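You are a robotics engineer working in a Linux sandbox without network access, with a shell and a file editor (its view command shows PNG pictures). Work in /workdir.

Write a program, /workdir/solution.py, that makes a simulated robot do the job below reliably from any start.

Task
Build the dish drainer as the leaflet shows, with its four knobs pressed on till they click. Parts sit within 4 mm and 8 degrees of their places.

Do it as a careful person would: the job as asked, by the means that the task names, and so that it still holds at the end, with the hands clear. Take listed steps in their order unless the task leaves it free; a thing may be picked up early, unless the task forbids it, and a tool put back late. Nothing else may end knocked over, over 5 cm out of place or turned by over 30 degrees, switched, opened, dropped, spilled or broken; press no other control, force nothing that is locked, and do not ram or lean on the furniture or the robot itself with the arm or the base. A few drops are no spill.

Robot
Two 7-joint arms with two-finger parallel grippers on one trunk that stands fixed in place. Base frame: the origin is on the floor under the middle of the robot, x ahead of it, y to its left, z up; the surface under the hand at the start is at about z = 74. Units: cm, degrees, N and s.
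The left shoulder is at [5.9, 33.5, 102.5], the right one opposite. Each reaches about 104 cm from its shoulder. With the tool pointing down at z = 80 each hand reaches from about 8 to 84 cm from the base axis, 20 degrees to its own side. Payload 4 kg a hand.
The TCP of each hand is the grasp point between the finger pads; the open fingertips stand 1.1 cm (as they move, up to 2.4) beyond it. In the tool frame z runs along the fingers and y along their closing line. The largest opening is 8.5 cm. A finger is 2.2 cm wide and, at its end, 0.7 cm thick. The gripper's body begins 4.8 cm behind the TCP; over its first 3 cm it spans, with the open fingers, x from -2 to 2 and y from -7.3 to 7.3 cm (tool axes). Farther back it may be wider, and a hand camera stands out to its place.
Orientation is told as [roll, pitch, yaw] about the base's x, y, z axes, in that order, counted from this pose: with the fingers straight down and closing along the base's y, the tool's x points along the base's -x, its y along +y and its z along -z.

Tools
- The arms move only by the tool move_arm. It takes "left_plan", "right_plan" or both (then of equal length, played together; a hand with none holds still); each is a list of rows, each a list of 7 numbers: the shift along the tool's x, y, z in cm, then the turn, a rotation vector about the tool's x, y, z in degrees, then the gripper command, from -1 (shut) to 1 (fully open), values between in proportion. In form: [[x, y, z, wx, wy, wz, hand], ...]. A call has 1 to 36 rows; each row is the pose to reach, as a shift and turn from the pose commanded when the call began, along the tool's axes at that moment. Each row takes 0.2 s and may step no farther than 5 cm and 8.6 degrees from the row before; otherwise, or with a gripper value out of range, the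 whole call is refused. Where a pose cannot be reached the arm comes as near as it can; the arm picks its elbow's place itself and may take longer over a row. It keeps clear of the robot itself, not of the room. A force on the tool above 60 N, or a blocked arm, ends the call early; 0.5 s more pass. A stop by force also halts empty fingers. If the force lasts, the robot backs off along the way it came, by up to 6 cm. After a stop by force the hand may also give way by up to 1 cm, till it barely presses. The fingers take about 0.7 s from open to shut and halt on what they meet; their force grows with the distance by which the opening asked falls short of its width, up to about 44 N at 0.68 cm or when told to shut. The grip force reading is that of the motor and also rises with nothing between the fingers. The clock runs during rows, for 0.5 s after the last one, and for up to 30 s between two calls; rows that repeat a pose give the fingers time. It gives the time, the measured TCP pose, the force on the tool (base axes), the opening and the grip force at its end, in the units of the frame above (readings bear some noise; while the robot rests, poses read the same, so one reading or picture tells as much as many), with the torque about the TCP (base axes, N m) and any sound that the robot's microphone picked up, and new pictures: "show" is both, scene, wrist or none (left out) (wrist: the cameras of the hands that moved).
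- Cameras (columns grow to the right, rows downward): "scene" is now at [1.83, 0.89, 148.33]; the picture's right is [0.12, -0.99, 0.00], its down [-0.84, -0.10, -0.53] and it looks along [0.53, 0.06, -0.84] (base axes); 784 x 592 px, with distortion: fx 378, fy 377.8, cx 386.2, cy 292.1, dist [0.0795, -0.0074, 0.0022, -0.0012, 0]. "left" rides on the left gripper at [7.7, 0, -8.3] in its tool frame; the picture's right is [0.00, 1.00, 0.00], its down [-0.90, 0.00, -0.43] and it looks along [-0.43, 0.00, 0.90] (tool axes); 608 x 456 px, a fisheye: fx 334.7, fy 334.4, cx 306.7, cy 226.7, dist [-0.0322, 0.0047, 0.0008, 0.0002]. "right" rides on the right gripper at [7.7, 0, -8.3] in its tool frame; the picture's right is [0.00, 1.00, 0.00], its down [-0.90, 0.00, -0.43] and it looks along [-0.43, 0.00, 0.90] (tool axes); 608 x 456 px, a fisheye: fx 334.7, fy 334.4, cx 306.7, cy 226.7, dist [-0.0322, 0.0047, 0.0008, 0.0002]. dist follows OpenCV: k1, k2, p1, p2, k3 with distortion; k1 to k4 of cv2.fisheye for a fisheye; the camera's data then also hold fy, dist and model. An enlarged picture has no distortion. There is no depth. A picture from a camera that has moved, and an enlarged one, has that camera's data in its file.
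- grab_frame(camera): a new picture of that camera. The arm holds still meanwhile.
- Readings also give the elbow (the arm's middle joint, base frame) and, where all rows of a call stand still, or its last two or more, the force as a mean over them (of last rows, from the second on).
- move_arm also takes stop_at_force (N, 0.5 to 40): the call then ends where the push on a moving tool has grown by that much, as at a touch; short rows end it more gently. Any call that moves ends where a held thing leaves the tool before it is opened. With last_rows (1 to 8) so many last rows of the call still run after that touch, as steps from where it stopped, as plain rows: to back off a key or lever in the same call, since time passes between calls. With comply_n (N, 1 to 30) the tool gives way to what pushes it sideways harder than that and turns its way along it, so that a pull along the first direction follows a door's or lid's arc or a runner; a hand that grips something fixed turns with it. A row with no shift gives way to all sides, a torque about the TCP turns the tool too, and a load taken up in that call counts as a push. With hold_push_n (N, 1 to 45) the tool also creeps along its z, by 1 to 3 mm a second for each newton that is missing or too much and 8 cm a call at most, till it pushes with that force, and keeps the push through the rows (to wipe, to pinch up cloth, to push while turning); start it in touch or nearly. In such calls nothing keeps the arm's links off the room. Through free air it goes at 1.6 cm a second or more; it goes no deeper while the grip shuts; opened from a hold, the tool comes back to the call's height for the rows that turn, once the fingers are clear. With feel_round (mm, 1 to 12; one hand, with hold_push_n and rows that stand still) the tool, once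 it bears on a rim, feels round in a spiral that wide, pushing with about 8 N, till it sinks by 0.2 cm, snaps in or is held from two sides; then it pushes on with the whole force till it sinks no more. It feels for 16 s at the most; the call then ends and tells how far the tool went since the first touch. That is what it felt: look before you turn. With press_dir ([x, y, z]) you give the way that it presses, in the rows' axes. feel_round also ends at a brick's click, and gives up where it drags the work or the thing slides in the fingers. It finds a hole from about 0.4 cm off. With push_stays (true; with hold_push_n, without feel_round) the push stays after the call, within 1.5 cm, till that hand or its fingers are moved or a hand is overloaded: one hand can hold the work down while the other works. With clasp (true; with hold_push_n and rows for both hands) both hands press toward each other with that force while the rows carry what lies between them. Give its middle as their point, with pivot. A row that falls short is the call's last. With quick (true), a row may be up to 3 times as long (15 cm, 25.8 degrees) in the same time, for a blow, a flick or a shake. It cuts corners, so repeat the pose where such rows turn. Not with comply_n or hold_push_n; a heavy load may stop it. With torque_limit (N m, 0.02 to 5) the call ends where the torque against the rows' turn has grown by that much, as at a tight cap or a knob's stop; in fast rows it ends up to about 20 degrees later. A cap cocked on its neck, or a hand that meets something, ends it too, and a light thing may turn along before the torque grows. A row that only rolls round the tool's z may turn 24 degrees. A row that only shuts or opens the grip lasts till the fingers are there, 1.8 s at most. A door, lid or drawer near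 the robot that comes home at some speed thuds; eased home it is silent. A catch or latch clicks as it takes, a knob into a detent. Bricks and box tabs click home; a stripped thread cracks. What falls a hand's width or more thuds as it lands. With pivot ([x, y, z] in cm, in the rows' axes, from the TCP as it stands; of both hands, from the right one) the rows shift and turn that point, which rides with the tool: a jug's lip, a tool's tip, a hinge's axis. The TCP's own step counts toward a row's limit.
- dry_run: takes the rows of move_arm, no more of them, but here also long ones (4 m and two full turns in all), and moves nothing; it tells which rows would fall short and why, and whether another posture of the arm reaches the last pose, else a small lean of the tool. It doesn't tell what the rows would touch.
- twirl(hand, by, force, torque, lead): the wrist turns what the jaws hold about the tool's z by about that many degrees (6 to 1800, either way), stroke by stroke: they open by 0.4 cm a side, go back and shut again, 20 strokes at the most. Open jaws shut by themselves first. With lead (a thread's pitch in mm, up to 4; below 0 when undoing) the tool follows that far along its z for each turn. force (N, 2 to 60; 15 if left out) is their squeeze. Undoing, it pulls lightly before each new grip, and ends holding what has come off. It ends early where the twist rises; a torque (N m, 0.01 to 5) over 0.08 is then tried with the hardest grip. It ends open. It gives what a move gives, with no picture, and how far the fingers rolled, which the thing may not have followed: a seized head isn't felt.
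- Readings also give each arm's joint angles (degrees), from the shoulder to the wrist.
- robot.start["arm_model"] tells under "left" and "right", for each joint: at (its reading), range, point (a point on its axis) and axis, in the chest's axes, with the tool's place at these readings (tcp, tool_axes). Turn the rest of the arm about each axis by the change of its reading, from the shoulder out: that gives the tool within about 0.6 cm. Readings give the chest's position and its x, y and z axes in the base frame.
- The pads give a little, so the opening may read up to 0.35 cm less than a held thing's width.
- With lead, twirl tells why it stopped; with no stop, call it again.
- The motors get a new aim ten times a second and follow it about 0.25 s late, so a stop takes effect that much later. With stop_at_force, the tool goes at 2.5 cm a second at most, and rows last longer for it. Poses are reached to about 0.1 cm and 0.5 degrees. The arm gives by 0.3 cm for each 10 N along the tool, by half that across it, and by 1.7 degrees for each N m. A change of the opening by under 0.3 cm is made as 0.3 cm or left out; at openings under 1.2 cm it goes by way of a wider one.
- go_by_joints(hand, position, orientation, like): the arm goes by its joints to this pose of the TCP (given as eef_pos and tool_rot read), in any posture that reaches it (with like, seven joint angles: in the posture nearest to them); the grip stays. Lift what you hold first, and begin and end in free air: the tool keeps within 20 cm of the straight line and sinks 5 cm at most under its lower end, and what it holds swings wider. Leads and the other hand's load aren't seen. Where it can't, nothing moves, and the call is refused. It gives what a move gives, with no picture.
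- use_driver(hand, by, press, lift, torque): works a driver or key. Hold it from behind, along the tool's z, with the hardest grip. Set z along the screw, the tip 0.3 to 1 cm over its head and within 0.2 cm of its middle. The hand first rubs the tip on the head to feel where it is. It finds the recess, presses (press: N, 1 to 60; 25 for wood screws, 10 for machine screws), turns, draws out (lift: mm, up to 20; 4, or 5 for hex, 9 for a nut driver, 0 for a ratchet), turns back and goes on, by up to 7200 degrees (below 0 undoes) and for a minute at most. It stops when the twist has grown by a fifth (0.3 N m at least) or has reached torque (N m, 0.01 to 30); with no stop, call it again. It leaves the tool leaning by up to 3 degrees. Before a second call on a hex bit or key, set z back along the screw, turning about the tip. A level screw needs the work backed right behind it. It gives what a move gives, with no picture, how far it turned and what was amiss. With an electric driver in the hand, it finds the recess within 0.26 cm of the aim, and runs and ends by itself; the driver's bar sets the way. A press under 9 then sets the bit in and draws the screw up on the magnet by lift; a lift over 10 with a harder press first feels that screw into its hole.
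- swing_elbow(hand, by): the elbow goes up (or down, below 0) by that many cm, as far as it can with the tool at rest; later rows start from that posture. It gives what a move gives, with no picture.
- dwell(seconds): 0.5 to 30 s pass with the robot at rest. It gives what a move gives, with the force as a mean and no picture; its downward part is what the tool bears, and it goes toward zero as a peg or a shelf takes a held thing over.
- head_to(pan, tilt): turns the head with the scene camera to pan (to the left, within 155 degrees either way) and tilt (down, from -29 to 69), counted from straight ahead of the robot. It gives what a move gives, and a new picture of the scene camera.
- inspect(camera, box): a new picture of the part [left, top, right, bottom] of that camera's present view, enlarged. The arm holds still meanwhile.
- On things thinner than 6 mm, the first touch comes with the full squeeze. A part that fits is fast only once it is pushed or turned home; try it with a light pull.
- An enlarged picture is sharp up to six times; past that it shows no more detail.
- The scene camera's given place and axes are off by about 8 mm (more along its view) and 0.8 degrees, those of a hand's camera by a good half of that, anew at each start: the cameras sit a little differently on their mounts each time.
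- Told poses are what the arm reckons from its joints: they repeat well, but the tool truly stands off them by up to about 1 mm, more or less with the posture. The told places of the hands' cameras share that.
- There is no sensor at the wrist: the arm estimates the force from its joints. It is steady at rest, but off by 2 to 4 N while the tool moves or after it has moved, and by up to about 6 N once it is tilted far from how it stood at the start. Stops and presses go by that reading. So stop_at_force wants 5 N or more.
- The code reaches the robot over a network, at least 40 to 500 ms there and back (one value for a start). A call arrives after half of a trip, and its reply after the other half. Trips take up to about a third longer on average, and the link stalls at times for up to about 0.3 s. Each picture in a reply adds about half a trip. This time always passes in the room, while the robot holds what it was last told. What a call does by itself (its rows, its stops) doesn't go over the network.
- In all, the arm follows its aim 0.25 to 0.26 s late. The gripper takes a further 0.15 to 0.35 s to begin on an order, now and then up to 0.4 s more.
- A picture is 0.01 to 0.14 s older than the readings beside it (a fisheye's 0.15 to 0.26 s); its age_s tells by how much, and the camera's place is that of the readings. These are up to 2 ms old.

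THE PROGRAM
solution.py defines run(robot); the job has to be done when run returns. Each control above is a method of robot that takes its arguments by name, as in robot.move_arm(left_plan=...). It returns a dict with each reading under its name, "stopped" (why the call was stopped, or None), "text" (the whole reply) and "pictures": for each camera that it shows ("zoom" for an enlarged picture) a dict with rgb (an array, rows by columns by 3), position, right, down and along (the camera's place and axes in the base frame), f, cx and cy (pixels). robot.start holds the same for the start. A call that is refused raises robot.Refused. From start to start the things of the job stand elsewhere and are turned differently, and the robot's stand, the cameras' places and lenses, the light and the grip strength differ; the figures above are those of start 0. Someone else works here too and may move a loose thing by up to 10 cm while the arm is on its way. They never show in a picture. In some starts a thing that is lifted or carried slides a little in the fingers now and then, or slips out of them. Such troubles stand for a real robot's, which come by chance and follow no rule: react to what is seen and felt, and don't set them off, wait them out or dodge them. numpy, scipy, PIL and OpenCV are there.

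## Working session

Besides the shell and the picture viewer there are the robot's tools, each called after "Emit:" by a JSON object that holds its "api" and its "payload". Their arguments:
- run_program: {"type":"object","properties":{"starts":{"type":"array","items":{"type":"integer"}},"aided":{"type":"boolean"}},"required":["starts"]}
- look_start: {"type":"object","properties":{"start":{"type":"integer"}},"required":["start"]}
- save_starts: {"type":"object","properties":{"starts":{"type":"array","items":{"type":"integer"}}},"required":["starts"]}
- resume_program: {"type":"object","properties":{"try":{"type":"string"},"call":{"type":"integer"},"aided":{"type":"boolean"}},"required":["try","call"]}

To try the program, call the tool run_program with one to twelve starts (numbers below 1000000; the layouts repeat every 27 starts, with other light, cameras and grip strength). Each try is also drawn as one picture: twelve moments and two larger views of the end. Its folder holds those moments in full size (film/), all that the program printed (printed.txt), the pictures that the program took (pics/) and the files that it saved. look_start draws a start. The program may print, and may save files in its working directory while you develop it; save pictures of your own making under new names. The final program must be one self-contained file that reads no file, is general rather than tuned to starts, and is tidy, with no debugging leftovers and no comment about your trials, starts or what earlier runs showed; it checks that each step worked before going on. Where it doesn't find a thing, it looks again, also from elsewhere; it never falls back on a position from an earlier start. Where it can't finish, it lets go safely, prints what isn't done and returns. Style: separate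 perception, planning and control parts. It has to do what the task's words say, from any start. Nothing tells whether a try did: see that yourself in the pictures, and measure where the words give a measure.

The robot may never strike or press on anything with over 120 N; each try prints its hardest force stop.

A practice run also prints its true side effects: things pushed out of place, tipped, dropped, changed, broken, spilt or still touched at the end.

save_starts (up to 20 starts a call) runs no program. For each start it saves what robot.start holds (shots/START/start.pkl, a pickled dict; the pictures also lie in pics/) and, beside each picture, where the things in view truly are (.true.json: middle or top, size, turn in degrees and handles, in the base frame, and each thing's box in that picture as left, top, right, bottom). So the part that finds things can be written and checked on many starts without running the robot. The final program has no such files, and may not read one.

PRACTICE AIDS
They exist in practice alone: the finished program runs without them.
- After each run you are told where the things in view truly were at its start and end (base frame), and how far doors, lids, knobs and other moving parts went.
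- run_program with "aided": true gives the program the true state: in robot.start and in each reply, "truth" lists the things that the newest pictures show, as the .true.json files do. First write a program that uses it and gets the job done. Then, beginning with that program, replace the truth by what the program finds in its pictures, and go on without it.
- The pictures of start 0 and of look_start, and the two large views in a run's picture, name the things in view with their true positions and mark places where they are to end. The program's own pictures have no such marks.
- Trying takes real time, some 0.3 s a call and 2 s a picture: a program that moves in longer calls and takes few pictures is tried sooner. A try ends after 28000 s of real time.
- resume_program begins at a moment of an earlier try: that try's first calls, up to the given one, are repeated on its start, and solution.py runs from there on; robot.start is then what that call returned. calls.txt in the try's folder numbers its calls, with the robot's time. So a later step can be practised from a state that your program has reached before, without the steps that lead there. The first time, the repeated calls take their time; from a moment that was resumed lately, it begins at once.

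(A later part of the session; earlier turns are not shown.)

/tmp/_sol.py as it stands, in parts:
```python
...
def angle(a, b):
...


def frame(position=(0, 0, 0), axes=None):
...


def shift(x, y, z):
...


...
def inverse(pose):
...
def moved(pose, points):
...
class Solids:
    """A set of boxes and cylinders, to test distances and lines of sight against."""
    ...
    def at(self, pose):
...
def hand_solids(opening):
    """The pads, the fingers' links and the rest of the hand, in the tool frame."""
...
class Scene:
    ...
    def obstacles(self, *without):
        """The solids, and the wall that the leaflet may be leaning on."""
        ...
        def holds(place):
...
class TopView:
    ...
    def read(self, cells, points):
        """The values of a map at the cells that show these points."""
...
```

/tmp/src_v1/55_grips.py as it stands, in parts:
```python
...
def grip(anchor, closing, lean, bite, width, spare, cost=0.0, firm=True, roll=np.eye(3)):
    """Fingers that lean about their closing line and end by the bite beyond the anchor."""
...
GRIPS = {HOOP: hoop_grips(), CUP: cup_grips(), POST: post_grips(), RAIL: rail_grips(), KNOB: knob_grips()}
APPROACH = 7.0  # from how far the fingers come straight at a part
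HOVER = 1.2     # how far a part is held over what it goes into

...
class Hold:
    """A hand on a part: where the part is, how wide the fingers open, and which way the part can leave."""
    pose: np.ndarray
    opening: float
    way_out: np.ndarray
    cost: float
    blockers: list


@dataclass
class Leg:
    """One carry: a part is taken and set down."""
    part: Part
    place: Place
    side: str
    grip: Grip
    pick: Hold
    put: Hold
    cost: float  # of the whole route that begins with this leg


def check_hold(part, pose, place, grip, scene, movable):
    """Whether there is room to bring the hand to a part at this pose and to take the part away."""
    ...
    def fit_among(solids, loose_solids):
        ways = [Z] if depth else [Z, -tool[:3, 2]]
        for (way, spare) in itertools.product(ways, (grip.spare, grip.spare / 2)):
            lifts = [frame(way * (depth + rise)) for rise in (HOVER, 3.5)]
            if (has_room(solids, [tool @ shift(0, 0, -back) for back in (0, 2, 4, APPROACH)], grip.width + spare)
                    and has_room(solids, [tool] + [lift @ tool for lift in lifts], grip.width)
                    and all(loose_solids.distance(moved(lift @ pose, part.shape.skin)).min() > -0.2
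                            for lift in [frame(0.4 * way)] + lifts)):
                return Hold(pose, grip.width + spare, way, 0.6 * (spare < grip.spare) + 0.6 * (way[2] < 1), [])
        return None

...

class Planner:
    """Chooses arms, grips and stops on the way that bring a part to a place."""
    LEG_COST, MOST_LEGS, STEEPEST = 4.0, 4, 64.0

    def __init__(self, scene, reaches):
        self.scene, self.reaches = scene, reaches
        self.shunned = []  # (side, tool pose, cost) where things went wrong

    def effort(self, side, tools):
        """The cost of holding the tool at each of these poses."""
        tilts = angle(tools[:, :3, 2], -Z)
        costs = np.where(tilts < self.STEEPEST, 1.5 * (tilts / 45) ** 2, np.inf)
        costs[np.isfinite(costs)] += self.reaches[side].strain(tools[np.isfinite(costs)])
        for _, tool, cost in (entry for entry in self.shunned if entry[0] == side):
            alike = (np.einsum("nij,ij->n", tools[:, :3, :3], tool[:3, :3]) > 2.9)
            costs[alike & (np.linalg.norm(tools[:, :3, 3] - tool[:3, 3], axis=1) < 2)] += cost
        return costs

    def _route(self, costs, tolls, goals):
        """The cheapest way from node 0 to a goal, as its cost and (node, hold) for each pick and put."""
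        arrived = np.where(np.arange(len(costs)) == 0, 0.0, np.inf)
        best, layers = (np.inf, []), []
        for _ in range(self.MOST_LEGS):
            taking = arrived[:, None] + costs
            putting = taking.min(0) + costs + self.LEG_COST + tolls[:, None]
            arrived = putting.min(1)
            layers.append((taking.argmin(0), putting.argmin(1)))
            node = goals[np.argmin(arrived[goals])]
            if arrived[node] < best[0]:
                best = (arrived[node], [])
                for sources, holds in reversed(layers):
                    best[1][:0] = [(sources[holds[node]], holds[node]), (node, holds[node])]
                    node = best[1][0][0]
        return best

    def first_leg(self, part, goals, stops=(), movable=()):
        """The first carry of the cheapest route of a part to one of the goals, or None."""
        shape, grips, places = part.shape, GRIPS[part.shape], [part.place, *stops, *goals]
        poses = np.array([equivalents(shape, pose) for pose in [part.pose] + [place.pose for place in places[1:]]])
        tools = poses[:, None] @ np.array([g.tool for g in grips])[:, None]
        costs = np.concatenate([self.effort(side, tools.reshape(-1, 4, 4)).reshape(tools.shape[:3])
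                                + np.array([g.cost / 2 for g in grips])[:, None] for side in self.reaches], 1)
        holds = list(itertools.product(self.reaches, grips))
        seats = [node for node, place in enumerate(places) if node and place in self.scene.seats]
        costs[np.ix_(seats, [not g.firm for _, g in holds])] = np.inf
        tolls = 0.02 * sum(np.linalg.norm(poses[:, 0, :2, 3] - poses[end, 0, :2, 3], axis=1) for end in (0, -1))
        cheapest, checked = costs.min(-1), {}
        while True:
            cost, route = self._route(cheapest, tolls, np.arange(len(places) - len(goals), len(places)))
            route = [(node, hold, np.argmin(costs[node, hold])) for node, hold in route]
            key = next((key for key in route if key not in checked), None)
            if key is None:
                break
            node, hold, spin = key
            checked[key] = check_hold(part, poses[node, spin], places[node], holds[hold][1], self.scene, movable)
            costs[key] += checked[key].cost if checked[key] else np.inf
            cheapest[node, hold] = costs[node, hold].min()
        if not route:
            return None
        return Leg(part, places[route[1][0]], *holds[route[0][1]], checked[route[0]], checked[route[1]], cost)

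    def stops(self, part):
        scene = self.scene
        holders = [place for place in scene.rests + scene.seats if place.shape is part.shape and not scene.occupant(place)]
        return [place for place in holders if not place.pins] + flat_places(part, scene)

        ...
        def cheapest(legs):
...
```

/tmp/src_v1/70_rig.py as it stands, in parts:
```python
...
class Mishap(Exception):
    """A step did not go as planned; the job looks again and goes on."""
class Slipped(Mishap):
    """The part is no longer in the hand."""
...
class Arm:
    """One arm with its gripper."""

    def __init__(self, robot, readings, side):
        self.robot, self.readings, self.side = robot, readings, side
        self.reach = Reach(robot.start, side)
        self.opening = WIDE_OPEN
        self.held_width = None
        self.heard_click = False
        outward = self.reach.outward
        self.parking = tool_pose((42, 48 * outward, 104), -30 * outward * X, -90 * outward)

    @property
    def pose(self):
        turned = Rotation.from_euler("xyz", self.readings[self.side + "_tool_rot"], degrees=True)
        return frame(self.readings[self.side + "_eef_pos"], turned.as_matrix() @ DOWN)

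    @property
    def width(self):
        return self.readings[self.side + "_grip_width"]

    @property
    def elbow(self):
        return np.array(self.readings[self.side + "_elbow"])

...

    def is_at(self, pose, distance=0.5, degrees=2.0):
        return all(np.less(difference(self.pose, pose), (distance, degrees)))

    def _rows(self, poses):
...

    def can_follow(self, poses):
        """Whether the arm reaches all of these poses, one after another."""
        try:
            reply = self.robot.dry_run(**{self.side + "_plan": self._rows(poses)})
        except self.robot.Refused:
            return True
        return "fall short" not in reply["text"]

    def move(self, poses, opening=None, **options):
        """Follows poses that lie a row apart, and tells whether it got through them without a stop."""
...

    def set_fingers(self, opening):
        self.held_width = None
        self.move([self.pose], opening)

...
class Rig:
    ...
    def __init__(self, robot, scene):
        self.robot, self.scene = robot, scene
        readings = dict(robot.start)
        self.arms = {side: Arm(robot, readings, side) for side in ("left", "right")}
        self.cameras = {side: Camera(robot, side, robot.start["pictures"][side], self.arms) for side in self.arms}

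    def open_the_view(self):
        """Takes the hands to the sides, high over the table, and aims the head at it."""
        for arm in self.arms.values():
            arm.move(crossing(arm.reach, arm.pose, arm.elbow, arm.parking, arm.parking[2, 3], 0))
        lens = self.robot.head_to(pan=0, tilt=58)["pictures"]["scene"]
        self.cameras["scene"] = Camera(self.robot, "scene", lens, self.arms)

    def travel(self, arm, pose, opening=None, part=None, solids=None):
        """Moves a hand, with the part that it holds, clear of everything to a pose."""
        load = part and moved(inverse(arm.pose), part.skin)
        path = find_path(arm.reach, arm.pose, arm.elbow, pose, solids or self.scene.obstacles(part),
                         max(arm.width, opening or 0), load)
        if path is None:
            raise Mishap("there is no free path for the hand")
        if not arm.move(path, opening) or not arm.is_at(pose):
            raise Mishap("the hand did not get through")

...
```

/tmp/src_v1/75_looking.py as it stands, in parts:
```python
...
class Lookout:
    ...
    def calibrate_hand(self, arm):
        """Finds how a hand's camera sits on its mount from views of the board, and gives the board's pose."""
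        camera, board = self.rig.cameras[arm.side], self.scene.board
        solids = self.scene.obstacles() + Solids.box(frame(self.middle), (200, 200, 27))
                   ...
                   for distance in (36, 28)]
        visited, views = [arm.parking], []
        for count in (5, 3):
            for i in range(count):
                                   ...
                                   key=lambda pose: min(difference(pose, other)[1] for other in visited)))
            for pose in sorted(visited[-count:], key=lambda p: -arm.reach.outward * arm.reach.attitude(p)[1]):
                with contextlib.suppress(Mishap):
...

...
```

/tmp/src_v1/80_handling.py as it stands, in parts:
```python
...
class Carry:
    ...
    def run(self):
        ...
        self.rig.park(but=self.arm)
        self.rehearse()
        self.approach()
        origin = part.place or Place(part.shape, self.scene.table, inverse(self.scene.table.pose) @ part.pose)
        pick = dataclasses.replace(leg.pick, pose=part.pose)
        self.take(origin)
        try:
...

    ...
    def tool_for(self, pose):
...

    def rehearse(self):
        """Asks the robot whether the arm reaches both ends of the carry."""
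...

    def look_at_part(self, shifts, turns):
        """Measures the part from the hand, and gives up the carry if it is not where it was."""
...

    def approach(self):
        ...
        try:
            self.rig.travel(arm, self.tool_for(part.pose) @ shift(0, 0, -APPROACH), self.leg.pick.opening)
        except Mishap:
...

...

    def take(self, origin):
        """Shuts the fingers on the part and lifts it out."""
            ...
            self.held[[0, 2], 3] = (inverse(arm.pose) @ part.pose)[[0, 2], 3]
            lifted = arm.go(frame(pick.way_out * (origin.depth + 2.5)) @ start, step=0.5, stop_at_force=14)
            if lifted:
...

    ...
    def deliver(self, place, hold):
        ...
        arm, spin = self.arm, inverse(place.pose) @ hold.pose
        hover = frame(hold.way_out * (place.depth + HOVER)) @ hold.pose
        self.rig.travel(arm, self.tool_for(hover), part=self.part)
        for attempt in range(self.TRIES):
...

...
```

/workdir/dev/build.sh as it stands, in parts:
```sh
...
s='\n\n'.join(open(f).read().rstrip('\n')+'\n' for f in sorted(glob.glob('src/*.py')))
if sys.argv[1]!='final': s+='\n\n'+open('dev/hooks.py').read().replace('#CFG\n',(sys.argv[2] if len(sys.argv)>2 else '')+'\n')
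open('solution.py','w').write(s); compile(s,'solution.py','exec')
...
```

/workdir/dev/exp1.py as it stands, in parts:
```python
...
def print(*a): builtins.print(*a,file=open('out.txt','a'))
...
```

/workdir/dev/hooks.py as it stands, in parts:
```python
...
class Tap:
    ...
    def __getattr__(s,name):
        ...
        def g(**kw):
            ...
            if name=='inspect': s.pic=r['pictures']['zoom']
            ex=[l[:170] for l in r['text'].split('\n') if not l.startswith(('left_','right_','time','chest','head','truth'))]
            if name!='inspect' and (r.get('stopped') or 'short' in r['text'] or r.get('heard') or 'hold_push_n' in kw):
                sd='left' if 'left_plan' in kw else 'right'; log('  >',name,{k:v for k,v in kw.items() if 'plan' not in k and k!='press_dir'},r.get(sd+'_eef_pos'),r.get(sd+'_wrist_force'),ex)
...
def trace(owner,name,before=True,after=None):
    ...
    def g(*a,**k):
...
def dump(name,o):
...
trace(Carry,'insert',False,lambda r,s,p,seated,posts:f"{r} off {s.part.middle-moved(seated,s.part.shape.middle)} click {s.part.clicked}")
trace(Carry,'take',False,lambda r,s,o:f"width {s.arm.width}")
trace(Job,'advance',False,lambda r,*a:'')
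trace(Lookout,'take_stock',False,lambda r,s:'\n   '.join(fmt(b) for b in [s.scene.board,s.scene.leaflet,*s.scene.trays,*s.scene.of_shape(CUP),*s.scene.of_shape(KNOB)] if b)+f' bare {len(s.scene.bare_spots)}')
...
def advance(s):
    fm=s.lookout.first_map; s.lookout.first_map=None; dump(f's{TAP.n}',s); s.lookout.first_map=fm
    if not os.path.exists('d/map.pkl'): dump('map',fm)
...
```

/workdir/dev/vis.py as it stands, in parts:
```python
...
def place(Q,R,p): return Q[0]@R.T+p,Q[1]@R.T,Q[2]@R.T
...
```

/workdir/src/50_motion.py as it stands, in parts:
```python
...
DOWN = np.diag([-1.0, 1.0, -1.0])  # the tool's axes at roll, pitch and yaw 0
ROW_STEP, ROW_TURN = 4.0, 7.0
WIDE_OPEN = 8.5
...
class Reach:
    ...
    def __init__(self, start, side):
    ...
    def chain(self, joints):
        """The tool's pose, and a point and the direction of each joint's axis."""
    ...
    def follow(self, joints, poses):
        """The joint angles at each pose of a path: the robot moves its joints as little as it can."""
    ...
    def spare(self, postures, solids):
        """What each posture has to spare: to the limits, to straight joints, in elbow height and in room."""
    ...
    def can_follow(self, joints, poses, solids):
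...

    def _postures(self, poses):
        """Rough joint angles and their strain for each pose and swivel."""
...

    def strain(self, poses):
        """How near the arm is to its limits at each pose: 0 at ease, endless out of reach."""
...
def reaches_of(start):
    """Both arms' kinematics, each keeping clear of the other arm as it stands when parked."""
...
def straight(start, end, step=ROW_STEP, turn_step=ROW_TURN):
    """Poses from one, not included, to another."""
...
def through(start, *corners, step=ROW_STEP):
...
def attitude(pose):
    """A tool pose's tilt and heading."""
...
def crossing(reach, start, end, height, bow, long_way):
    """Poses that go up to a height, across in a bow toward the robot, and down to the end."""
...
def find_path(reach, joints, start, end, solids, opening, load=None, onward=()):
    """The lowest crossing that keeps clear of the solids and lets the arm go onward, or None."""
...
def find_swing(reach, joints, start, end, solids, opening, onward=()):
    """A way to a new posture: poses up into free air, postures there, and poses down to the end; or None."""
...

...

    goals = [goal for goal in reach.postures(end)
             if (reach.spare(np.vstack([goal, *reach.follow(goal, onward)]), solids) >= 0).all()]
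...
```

```bash
cd /workdir && python - <<'E'
def sub(f,a,b,n=1):
    s=open(f).read(); assert s.count(a)>=1,(f,a); open(f,'w').write(s.replace(a,b) if n==0 else s.replace(a,b,n))
def between(f,a,b,new):
    s=open(f).read(); i=s.index(a); j=s.index(b,i) if b else len(s); open(f,'w').write(s[:i]+new+s[j:])
f='src/50_motion.py'
sub(f,'''    def _postures(self, poses):''','''    def starts_for(self, pose, onward, solids):
        """The postures at a pose from which the arm can go onward through further poses."""
        return (joints for joints in self.postures(pose)
                if (self.spare(np.vstack([joints, *self.follow(joints, onward)]), solids) >= 0).all())

    def _postures(self, poses):''')
between(f,"    goals = [goal for goal in reach.postures(end)","    home = ","    goals = list(reach.starts_for(end, onward, solids))\n")
f='src/55_grips.py'
sub(f,'''    cost: float  # of the whole route that begins with this leg
''','''    onward: list  # roughly the tool's path from where the fingers come at the part
    cost: float   # of the whole route that begins with this leg
''')
sub(f,'''    pose: np.ndarray
    opening: float
    way_out: np.ndarray
    cost: float
    blockers: list
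''','''    pose: np.ndarray
    opening: float
    way_out: np.ndarray
    depth: float
    cost: float
    blockers: list

    def lift(self, clearance):
        """The shift that takes the part out of what holds it, and so much farther."""
        return frame(self.way_out * (self.depth + clearance))
''')
sub(f,"return Hold(pose, grip.width + spare, way, 0.6 * (spare < grip.spare) + 0.6 * (way[2] < 1), [])","return Hold(pose, grip.width + spare, way, depth, 0.6 * (spare < grip.spare) + 0.6 * (way[2] < 1), [])")
sub(f,'''class Planner:''','''def rehearse(reach, grip, pick, put, solids):
    """A path on which the arm can do a whole carry, or None."""
    take, leave, back = pick.pose @ grip.tool, put.pose @ grip.tool, shift(0, 0, -APPROACH)
    lifted, hover = pick.lift(LIFT) @ take, put.lift(HOVER) @ leave
    for long_way in (False, True):
        path = (through(take @ back, take, lifted)
                + crossing(reach, lifted, hover, max(lifted[2, 3], hover[2, 3]) + 6, 0, long_way)
                + through(hover, leave, leave @ back))
        if next(reach.starts_for(take @ back, path, solids), None) is not None:
            return path
    return None


class Planner:''')
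sub(f,"HOVER = 1.2 ","LIFT = 2.5      # how far a part is lifted straight out\nHOVER = 1.2 ")
between(f,"        self.shunned = []","    def _route(",'''        self.shunned = []  # (side, tool pose, cost) where things went wrong
        self.efforts = {}

    def effort(self, side, tools):
        """The cost of holding the tool at each of these poses."""
        tilts = angle(tools[..., :3, 2], -Z)
        costs = np.where(tilts < self.STEEPEST, 1.5 * (tilts / 45) ** 2, np.inf)
        costs[np.isfinite(costs)] += self.reaches[side].strain(tools[np.isfinite(costs)])
        return costs

    def hold_costs(self, shape, poses):
        """For each arm and grip, the cost of holding a part at each of its equivalent poses."""
        tools = poses @ np.array([g.tool for g in GRIPS[shape]])[:, None]
        key = shape, poses[0].tobytes()
        if key not in self.efforts:
            self.efforts[key] = np.array([self.effort(side, tools) + [[g.cost / 2] for g in GRIPS[shape]]
                                          for side in self.reaches], np.float32)
        costs = self.efforts[key].copy()
        for side, tool, cost in self.shunned:
            if np.linalg.norm(tool[:3, 3] - poses[0, :3, 3]) < 15:
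                alike = ((tools[..., :3, :3] * tool[:3, :3]).sum((-1, -2)) > 2.9)
                alike &= np.linalg.norm(tools[..., :3, 3] - tool[:3, 3], axis=-1) < 2
                costs[list(self.reaches).index(side), alike] += cost
        return costs.reshape(-1, len(poses))

''')
between(f,"        tools = poses[:, None] @ np.array([g.tool for g in grips])","        holds = list(","        costs = np.array([self.hold_costs(shape, spins) for spins in poses])\n")
between(f,"        cheapest, checked = costs.min(-1), {}","    def stops(",'''        cheapest, checked, paths, solids = costs.min(-1), {}, {}, self.scene.obstacles(part)
        while True:
            cost, route = self._route(cheapest, tolls, np.arange(len(places) - len(goals), len(places)))
            route = [(node, hold, np.argmin(costs[node, hold])) for node, hold in route]
            if not route:
                return None
            end = next((end for end in route if end not in checked), None)
            pair = next((pair for pair in zip(route[::2], route[1::2]) if paths.get(pair) is None), None)
            if end:
                node, hold, spin = end
                checked[end] = check_hold(part, poses[node, spin], places[node], holds[hold][1], self.scene, movable)
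                costs[end] += checked[end].cost if checked[end] else np.inf
            elif pair:
                side, chosen = holds[pair[0][1]]
                paths[pair] = rehearse(self.reaches[side], chosen, checked[pair[0]], checked[pair[1]], solids)
                end = max(pair, key=lambda end: costs[end])
                costs[end] += 0 if paths[pair] else np.inf
            else:
                return Leg(part, places[route[1][0]], *holds[route[0][1]], checked[route[0]], checked[route[1]],
                           paths[tuple(route[:2])], cost)
            cheapest[end[:2]] = costs[end[:2]].min()

''')
f='src/70_rig.py'
between(f,"    def __init__(self, robot, readings, side):","    @property\n    def pose",'''    def __init__(self, robot, readings, side, reach):
        self.robot, self.readings, self.side, self.reach = robot, readings, side, reach
        self.opening = WIDE_OPEN
        self.held_width = None
        self.heard_click = False

''')
between(f,"    def elbow(self):","    def is_at(",'''    def joints(self):
        return np.array(self.readings[self.side + "_joint angles"])

    def solids(self, with_camera=True):
        pads, links, body, camera = hand_solids(self.width)
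        hand = pads + links + body + (camera if with_camera else Solids())
        return hand.at(self.pose) + self.reach.solids(self.joints)

''')
between(f,"    def can_follow(self, poses):","    def set_fingers(",'''    def move(self, poses, opening=None, ask_first=False, **options):
        """Follows poses that lie a row apart, and tells whether it got through them without a stop."""
        self.opening = self.opening if opening is None else opening
        poses = list(poses)
        while poses:
            poses = straight(self.pose, poses[0], 4.5, 8.0) + poses[1:]
            rows = list(itertools.takewhile(lambda row: np.linalg.norm(row[3:6]) < 120, self._rows(poses[:36])))
            plan = {self.side + "_plan": rows}
            if ask_first and "fall short" in self.robot.dry_run(**plan)["text"]:
                return False
            reply = self.robot.move_arm(**plan, **options)
            self.readings.update(reply)
            self.heard_click |= any(sound in str(reply.get("heard")) for sound in ("snap", "click"))
            if self.held_width and (self.width < self.held_width - 0.3 or "left the tool" in str(reply["stopped"])):
                self.held_width = None
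                raise Slipped("the part slipped out of the fingers")
            if reply["stopped"]:
                return False
            poses = poses[len(rows):]
        return True

    def go(self, *poses, step=ROW_STEP, **options):
        """Goes in straight lines through these poses."""
        return self.move(through(self.pose, *poses, step=step), **options)

    def swing_to(self, joints):
        """Goes by the joints to a posture, and tells whether it got there."""
        pose = self.reach.chain(joints)[0]
        turned = Rotation.from_matrix(pose[:3, :3] @ DOWN).as_euler("xyz", degrees=True)
        with contextlib.suppress(self.robot.Refused):
            self.readings.update(self.robot.go_by_joints(hand=self.side, position=pose[:3, 3].tolist(),
                                                         orientation=turned.tolist(), like=joints.tolist()))
        return np.abs(self.joints - joints).max() < 20

''')
sub(f,'''{side: Arm(robot, readings, side) for side in ("left", "right")}''','''{side: Arm(robot, readings, side, reach) for side, reach in reaches_of(robot.start).items()}''')
sub(f,'''        for arm in self.arms.values():
            arm.move(crossing(arm.reach, arm.pose, arm.elbow, arm.parking, arm.parking[2, 3], 0))
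''','''        self.park()
''')
between(f,"    def travel(self",None,'''    def travel(self, arm, pose, opening=None, part=None, solids=None, onward=()):
        """Moves a hand, with the part that it holds, clear of everything to a pose from which it can go onward."""
        solids, width = solids or self.scene.obstacles(part), max(arm.width, opening or 0)
        load = part and moved(inverse(arm.pose), part.skin)
        path = find_path(arm.reach, arm.joints, arm.pose, pose, solids, width, load, onward)
        if path and arm.move(path, opening, ask_first=True) and arm.is_at(pose):
            return
        up, postures, down = not part and find_swing(arm.reach, arm.joints, arm.pose, pose, solids, width, onward) or ([],) * 3
        if not (up and arm.move(up, opening) and all(map(arm.swing_to, postures))
                and arm.move(down, ask_first=True) and arm.is_at(pose)):
            raise Mishap("there is no free way for the hand")

    def park(self, but=None, solids=None):
        for arm in self.arms.values():
            if arm is not but and not arm.is_at(arm.reach.parking, 2, 5):
                self.travel(arm, arm.reach.parking, solids=solids)
''')
f='src/75_looking.py'
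sub(f,"[arm.parking], []","[arm.reach.parking], []")
sub(f,"key=lambda p: -arm.reach.outward * arm.reach.attitude(p)[1]","key=lambda pose: arm.reach.postures(pose)[0][6]")
f='src/80_handling.py'
sub(f,"        self.rehearse()\n","")
between(f,"    def rehearse(self):","    def look_at_part(","")
sub(f,'''self.rig.travel(arm, self.tool_for(part.pose) @ shift(0, 0, -APPROACH), self.leg.pick.opening)''','''self.rig.travel(arm, self.tool_for(part.pose) @ shift(0, 0, -APPROACH), self.leg.pick.opening,
                            onward=self.leg.onward)''')
sub(f,"self.take(origin)","self.take()")
sub(f,"def take(self, origin):","def take(self):")
sub(f,"frame(pick.way_out * (origin.depth + 2.5)) @ start","pick.lift(LIFT) @ start")
sub(f,"hover = frame(hold.way_out * (place.depth + HOVER)) @ hold.pose\n        self.rig.travel(arm, self.tool_for(hover), part=self.part)","hover = hold.lift(HOVER) @ hold.pose\n        self.rig.travel(arm, self.tool_for(hover), part=self.part, onward=[self.tool_for(hold.pose)])")
sub('dev/hooks.py','lambda r,s,o:f"width','lambda r,s:f"width')
sub('dev/hooks.py',"trace(Job,'advance'","trace(None,'find_swing',False,lambda r,*a:f'from {a[1].round()} to {r and r[1][-1].round()} stages {r and len(r[1])}')\ntrace(Job,'advance'")
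sub('dev/hooks.py',"if name!='inspect' and (","if 'leant' in r['text']: builtins.print('LEANT',s.n)\n            if name!='inspect' and ('leant' in r['text'] or ")
sub('dev/hooks.py',"'truth'))]","'truth','hardest','stops so','left joints','right joints'))]")
sub('dev/hooks.py',"fm=s.lookout.first_map; s.lookout.first_map=None; dump(f's{TAP.n}',s); s.lookout.first_map=fm","fm,ef=s.lookout.first_map,s.planner.efforts; s.lookout.first_map=None; s.planner.efforts={}; dump(f's{TAP.n}',s); s.lookout.first_map=fm; s.planner.efforts=ef")
E
cat dev/plan_test.py
```

```text
exec(open('/workdir/dev/lib.py').read())
import os; FL=int(os.environ.get('FL',90))
def truth_scene(n):
    st=pickle.load(open(f'/workdir/shots/{n}/start.pkl','rb')); th={}
    for f in glob.glob(f'/workdir/shots/{n}/pics/*.true.json'):
        j=json.load(open(f))
        for t in (j['things'] if isinstance(j,dict) else j): th[(t['name'],tuple(t['centre']))]=t
    th=list(th.values()); sc=Scene(74); b=[t for t in th if 'board' in t['name']][0]
    sc.board=Body(BOARD,frame((*b['centre'][:2],74),rotation(b['yaw']*Z))); sc.seats=seats_on(sc.board)
    sc.leaflet=Body(LEAFLET,shift(b['centre'][0]+18,b['centre'][1],74))
    for kind in ('hoop','post'):
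        c=np.array([t['centre'] for t in th if t['name'].endswith(kind)]); u=np.linalg.svd((c-c.mean(0))[:,:2])[2][0]
        if kind=='hoop': u*=np.sign(u[1]); P=frame((*c.mean(0)[:2],74),rotation((np.degrees(np.arctan2(u[1],u[0]))-90)*Z))@shift(6,0,0)
        else: u*=np.sign(u[0]); P=frame((*c.mean(0)[:2],74),rotation(np.degrees(np.arctan2(u[1],u[0]))*Z))@shift(0,-8.6,0)
        tr=Body(HOOP_TRAY if kind=='hoop' else POST_TRAY,P); sc.trays.append(tr); sc.rests+=rests_on(tr)
    sc.parts=[Part(r.shape,r.pose,r,True) for r in sc.rests]
    for t in th:
        s=KIND.get(t['name'])
        if s in (CUP,KNOB):
            up=rotation(-t['tilt']*Y)@Z if t['tilt']>45 else Z
            if t['tilt']>45: up=X if t['tilt']<135 else -Z
            sc.parts.append(Part(s,laid_down(s,up,t['yaw']+FL,t['centre'],max(sc.floor(t['centre']),t['centre'][2]-(HALF[s.name] if abs(up[2])>.5 else 99))),None,True))
    tr=sc.trays[1]
    for p in [(3.3,2.6,1.2),(-9,2.6,1.2),(10,2.6,1.2)]:
        q=moved(tr.pose,p)
        if sc.missing(KNOB) and all(np.linalg.norm(k.middle-q)>4 for k in sc.parts): sc.parts.append(Part(KNOB,frame(q),None,True))
    bx=b['centre'][0]
    sc.bare_spots=[(np.array([x,y,74.]),min(x-(bx-22),8)) for x in np.arange(bx-19,bx+18,3) for y in np.arange(-55,58,3)]
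    return st,sc
def describe(leg,sc):
    T,P=leg.pick.pose@leg.grip.tool,leg.put.pose@leg.grip.tool
    return f"{leg.part.shape.name[0]}{leg.side[0].upper()}{angle(T[:3,2],-Z):.0f}/{angle(P[:3,2],-Z):.0f}{'' if leg.place in sc.seats else '~'}({leg.cost-4:.1f})"
def one(n):
    st,sc=truth_scene(n); pl=Planner(sc,{s:Reach(st,s) for s in ('left','right')}); out=[]; t0=time.time()
    for i in range(40):
        un=sc.unfinished()
        if not un: break
        sh=un[0].shape; seats=[s for s in un if s.shape is sh]; parts=[p for p in sc.of_shape(sh) if p.place not in sc.seats]
        leg=pl.next_leg(parts,seats)
        if not leg: out.append(f'STUCK {[show(p.pose) for p in parts]}'); break
        d=describe(leg,sc)
        if leg.cost>5.8: out.append(d)
        leg.part.pose=leg.put.pose; leg.part.place=leg.place if leg.place in sc.seats+sc.rests else None; leg.part.clicked=True
    print(n,i,f'{time.time()-t0:.0f}s',' '.join(out),flush=True)
if __name__=='__main__':
    print({s.name:len(g) for s,g in GRIPS.items()})
    import multiprocessing as mp
    mp.Pool(2).map(one,[int(a) for a in sys.argv[1:]] or range(27),1)
```

```bash
cd /workdir; ls; wc -l src/*; cat dev/build.sh; cat dev/plan_test.py
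```

```text
dev
pics
runs
shots
solution.py
src
start0
    23 src/00_head.py
   159 src/10_geometry.py
   229 src/20_models.py
   139 src/25_scene.py
   343 src/30_vision.py
   157 src/40_finding.py
   271 src/50_motion.py
   341 src/55_grips.py
   172 src/70_rig.py
   246 src/75_looking.py
   203 src/80_handling.py
   115 src/90_job.py
  2398 total
#!/bin/bash
# build.sh [final | dev "python lines to set CFG"]
cd /workdir
python - "$@" <<'P'
import sys,glob
s='\n\n'.join(open(f).read().rstrip('\n')+'\n' for f in sorted(glob.glob('src/*.py')))
if sys.argv[1]!='final': s+='\n\n'+open('dev/hooks.py').read().replace('#CFG\n',(sys.argv[2] if len(sys.argv)>2 else '')+'\n')
open('solution.py','w').write(s); compile(s,'solution.py','exec')
P
python -m pyflakes solution.py 2>/dev/null | head
exec(open('/workdir/dev/lib.py').read())
import os; FL=int(os.environ.get('FL',90))
def truth_scene(n):
    st=pickle.load(open(f'/workdir/shots/{n}/start.pkl','rb')); th={}
    for f in glob.glob(f'/workdir/shots/{n}/pics/*.true.json'):
        j=json.load(open(f))
        for t in (j['things'] if isinstance(j,dict) else j): th[(t['name'],tuple(t['centre']))]=t
    th=list(th.values()); sc=Scene(74); b=[t for t in th if 'board' in t['name']][0]
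    sc.board=Body(BOARD,frame((*b['centre'][:2],74),rotation(b['yaw']*Z))); sc.seats=seats_on(sc.board)
    sc.leaflet=Body(LEAFLET,shift(b['centre'][0]+18,b['centre'][1],74))
    for kind in ('hoop','post'):
        c=np.array([t['centre'] for t in th if t['name'].endswith(kind)]); u=np.linalg.svd((c-c.mean(0))[:,:2])[2][0]
        if kind=='hoop': u*=np.sign(u[1]); P=frame((*c.mean(0)[:2],74),rotation((np.degrees(np.arctan2(u[1],u[0]))-90)*Z))@shift(6,0,0)
        else: u*=np.sign(u[0]); P=frame((*c.mean(0)[:2],74),rotation(np.degrees(np.arctan2(u[1],u[0]))*Z))@shift(0,-8.6,0)
        tr=Body(HOOP_TRAY if kind=='hoop' else POST_TRAY,P); sc.trays.append(tr); sc.rests+=rests_on(tr)
    sc.parts=[Part(r.shape,r.pose,r,True) for r in sc.rests]
    for t in th:
        s=KIND.get(t['name'])
        if s in (CUP,KNOB):
            up=rotation(-t['tilt']*Y)@Z if t['tilt']>45 else Z
            if t['tilt']>45: up=X if t['tilt']<135 else -Z
            sc.parts.append(Part(s,laid_down(s,up,t['yaw']+FL,t['centre'],max(sc.floor(t['centre']),t['centre'][2]-(HALF[s.name] if abs(up[2])>.5 else 99))),None,True))
    tr=sc.trays[1]
    for p in [(3.3,2.6,1.2),(-9,2.6,1.2),(10,2.6,1.2)]:
        q=moved(tr.pose,p)
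        if sc.missing(KNOB) and all(np.linalg.norm(k.middle-q)>4 for k in sc.parts): sc.parts.append(Part(KNOB,frame(q),None,True))
    bx=b['centre'][0]
    sc.bare_spots=[(np.array([x,y,74.]),min(x-(bx-22),8)) for x in np.arange(bx-19,bx+18,3) for y in np.arange(-55,58,3)]
    return st,sc
def describe(leg,sc):
    T,P=leg.pick.pose@leg.grip.tool,leg.put.pose@leg.grip.tool
    return f"{leg.part.shape.name[0]}{leg.side[0].upper()}{angle(T[:3,2],-Z):.0f}/{angle(P[:3,2],-Z):.0f}{'' if leg.place in sc.seats else '~'}({leg.cost-4:.1f})"
def one(n):
    st,sc=truth_scene(n); pl=Planner(sc,{s:Reach(st,s) for s in ('left','right')}); out=[]; t0=time.time()
    for i in range(40):
        un=sc.unfinished()
        if not un: break
        sh=un[0].shape; seats=[s for s in un if s.shape is sh]; parts=[p for p in sc.of_shape(sh) if p.place not in sc.seats]
        leg=pl.next_leg(parts,seats)
        if not leg: out.append(f'STUCK {[show(p.pose) for p in parts]}'); break
        d=describe(leg,sc)
        if leg.cost>5.8: out.append(d)
        leg.part.pose=leg.put.pose; leg.part.place=leg.place if leg.place in sc.seats+sc.rests else None; leg.part.clicked=True
    print(n,i,f'{time.time()-t0:.0f}s',' '.join(out),flush=True)
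if __name__=='__main__':
    print({s.name:len(g) for s,g in GRIPS.items()})
    import multiprocessing as mp
    mp.Pool(2).map(one,[int(a) for a in sys.argv[1:]] or range(27),1)
```

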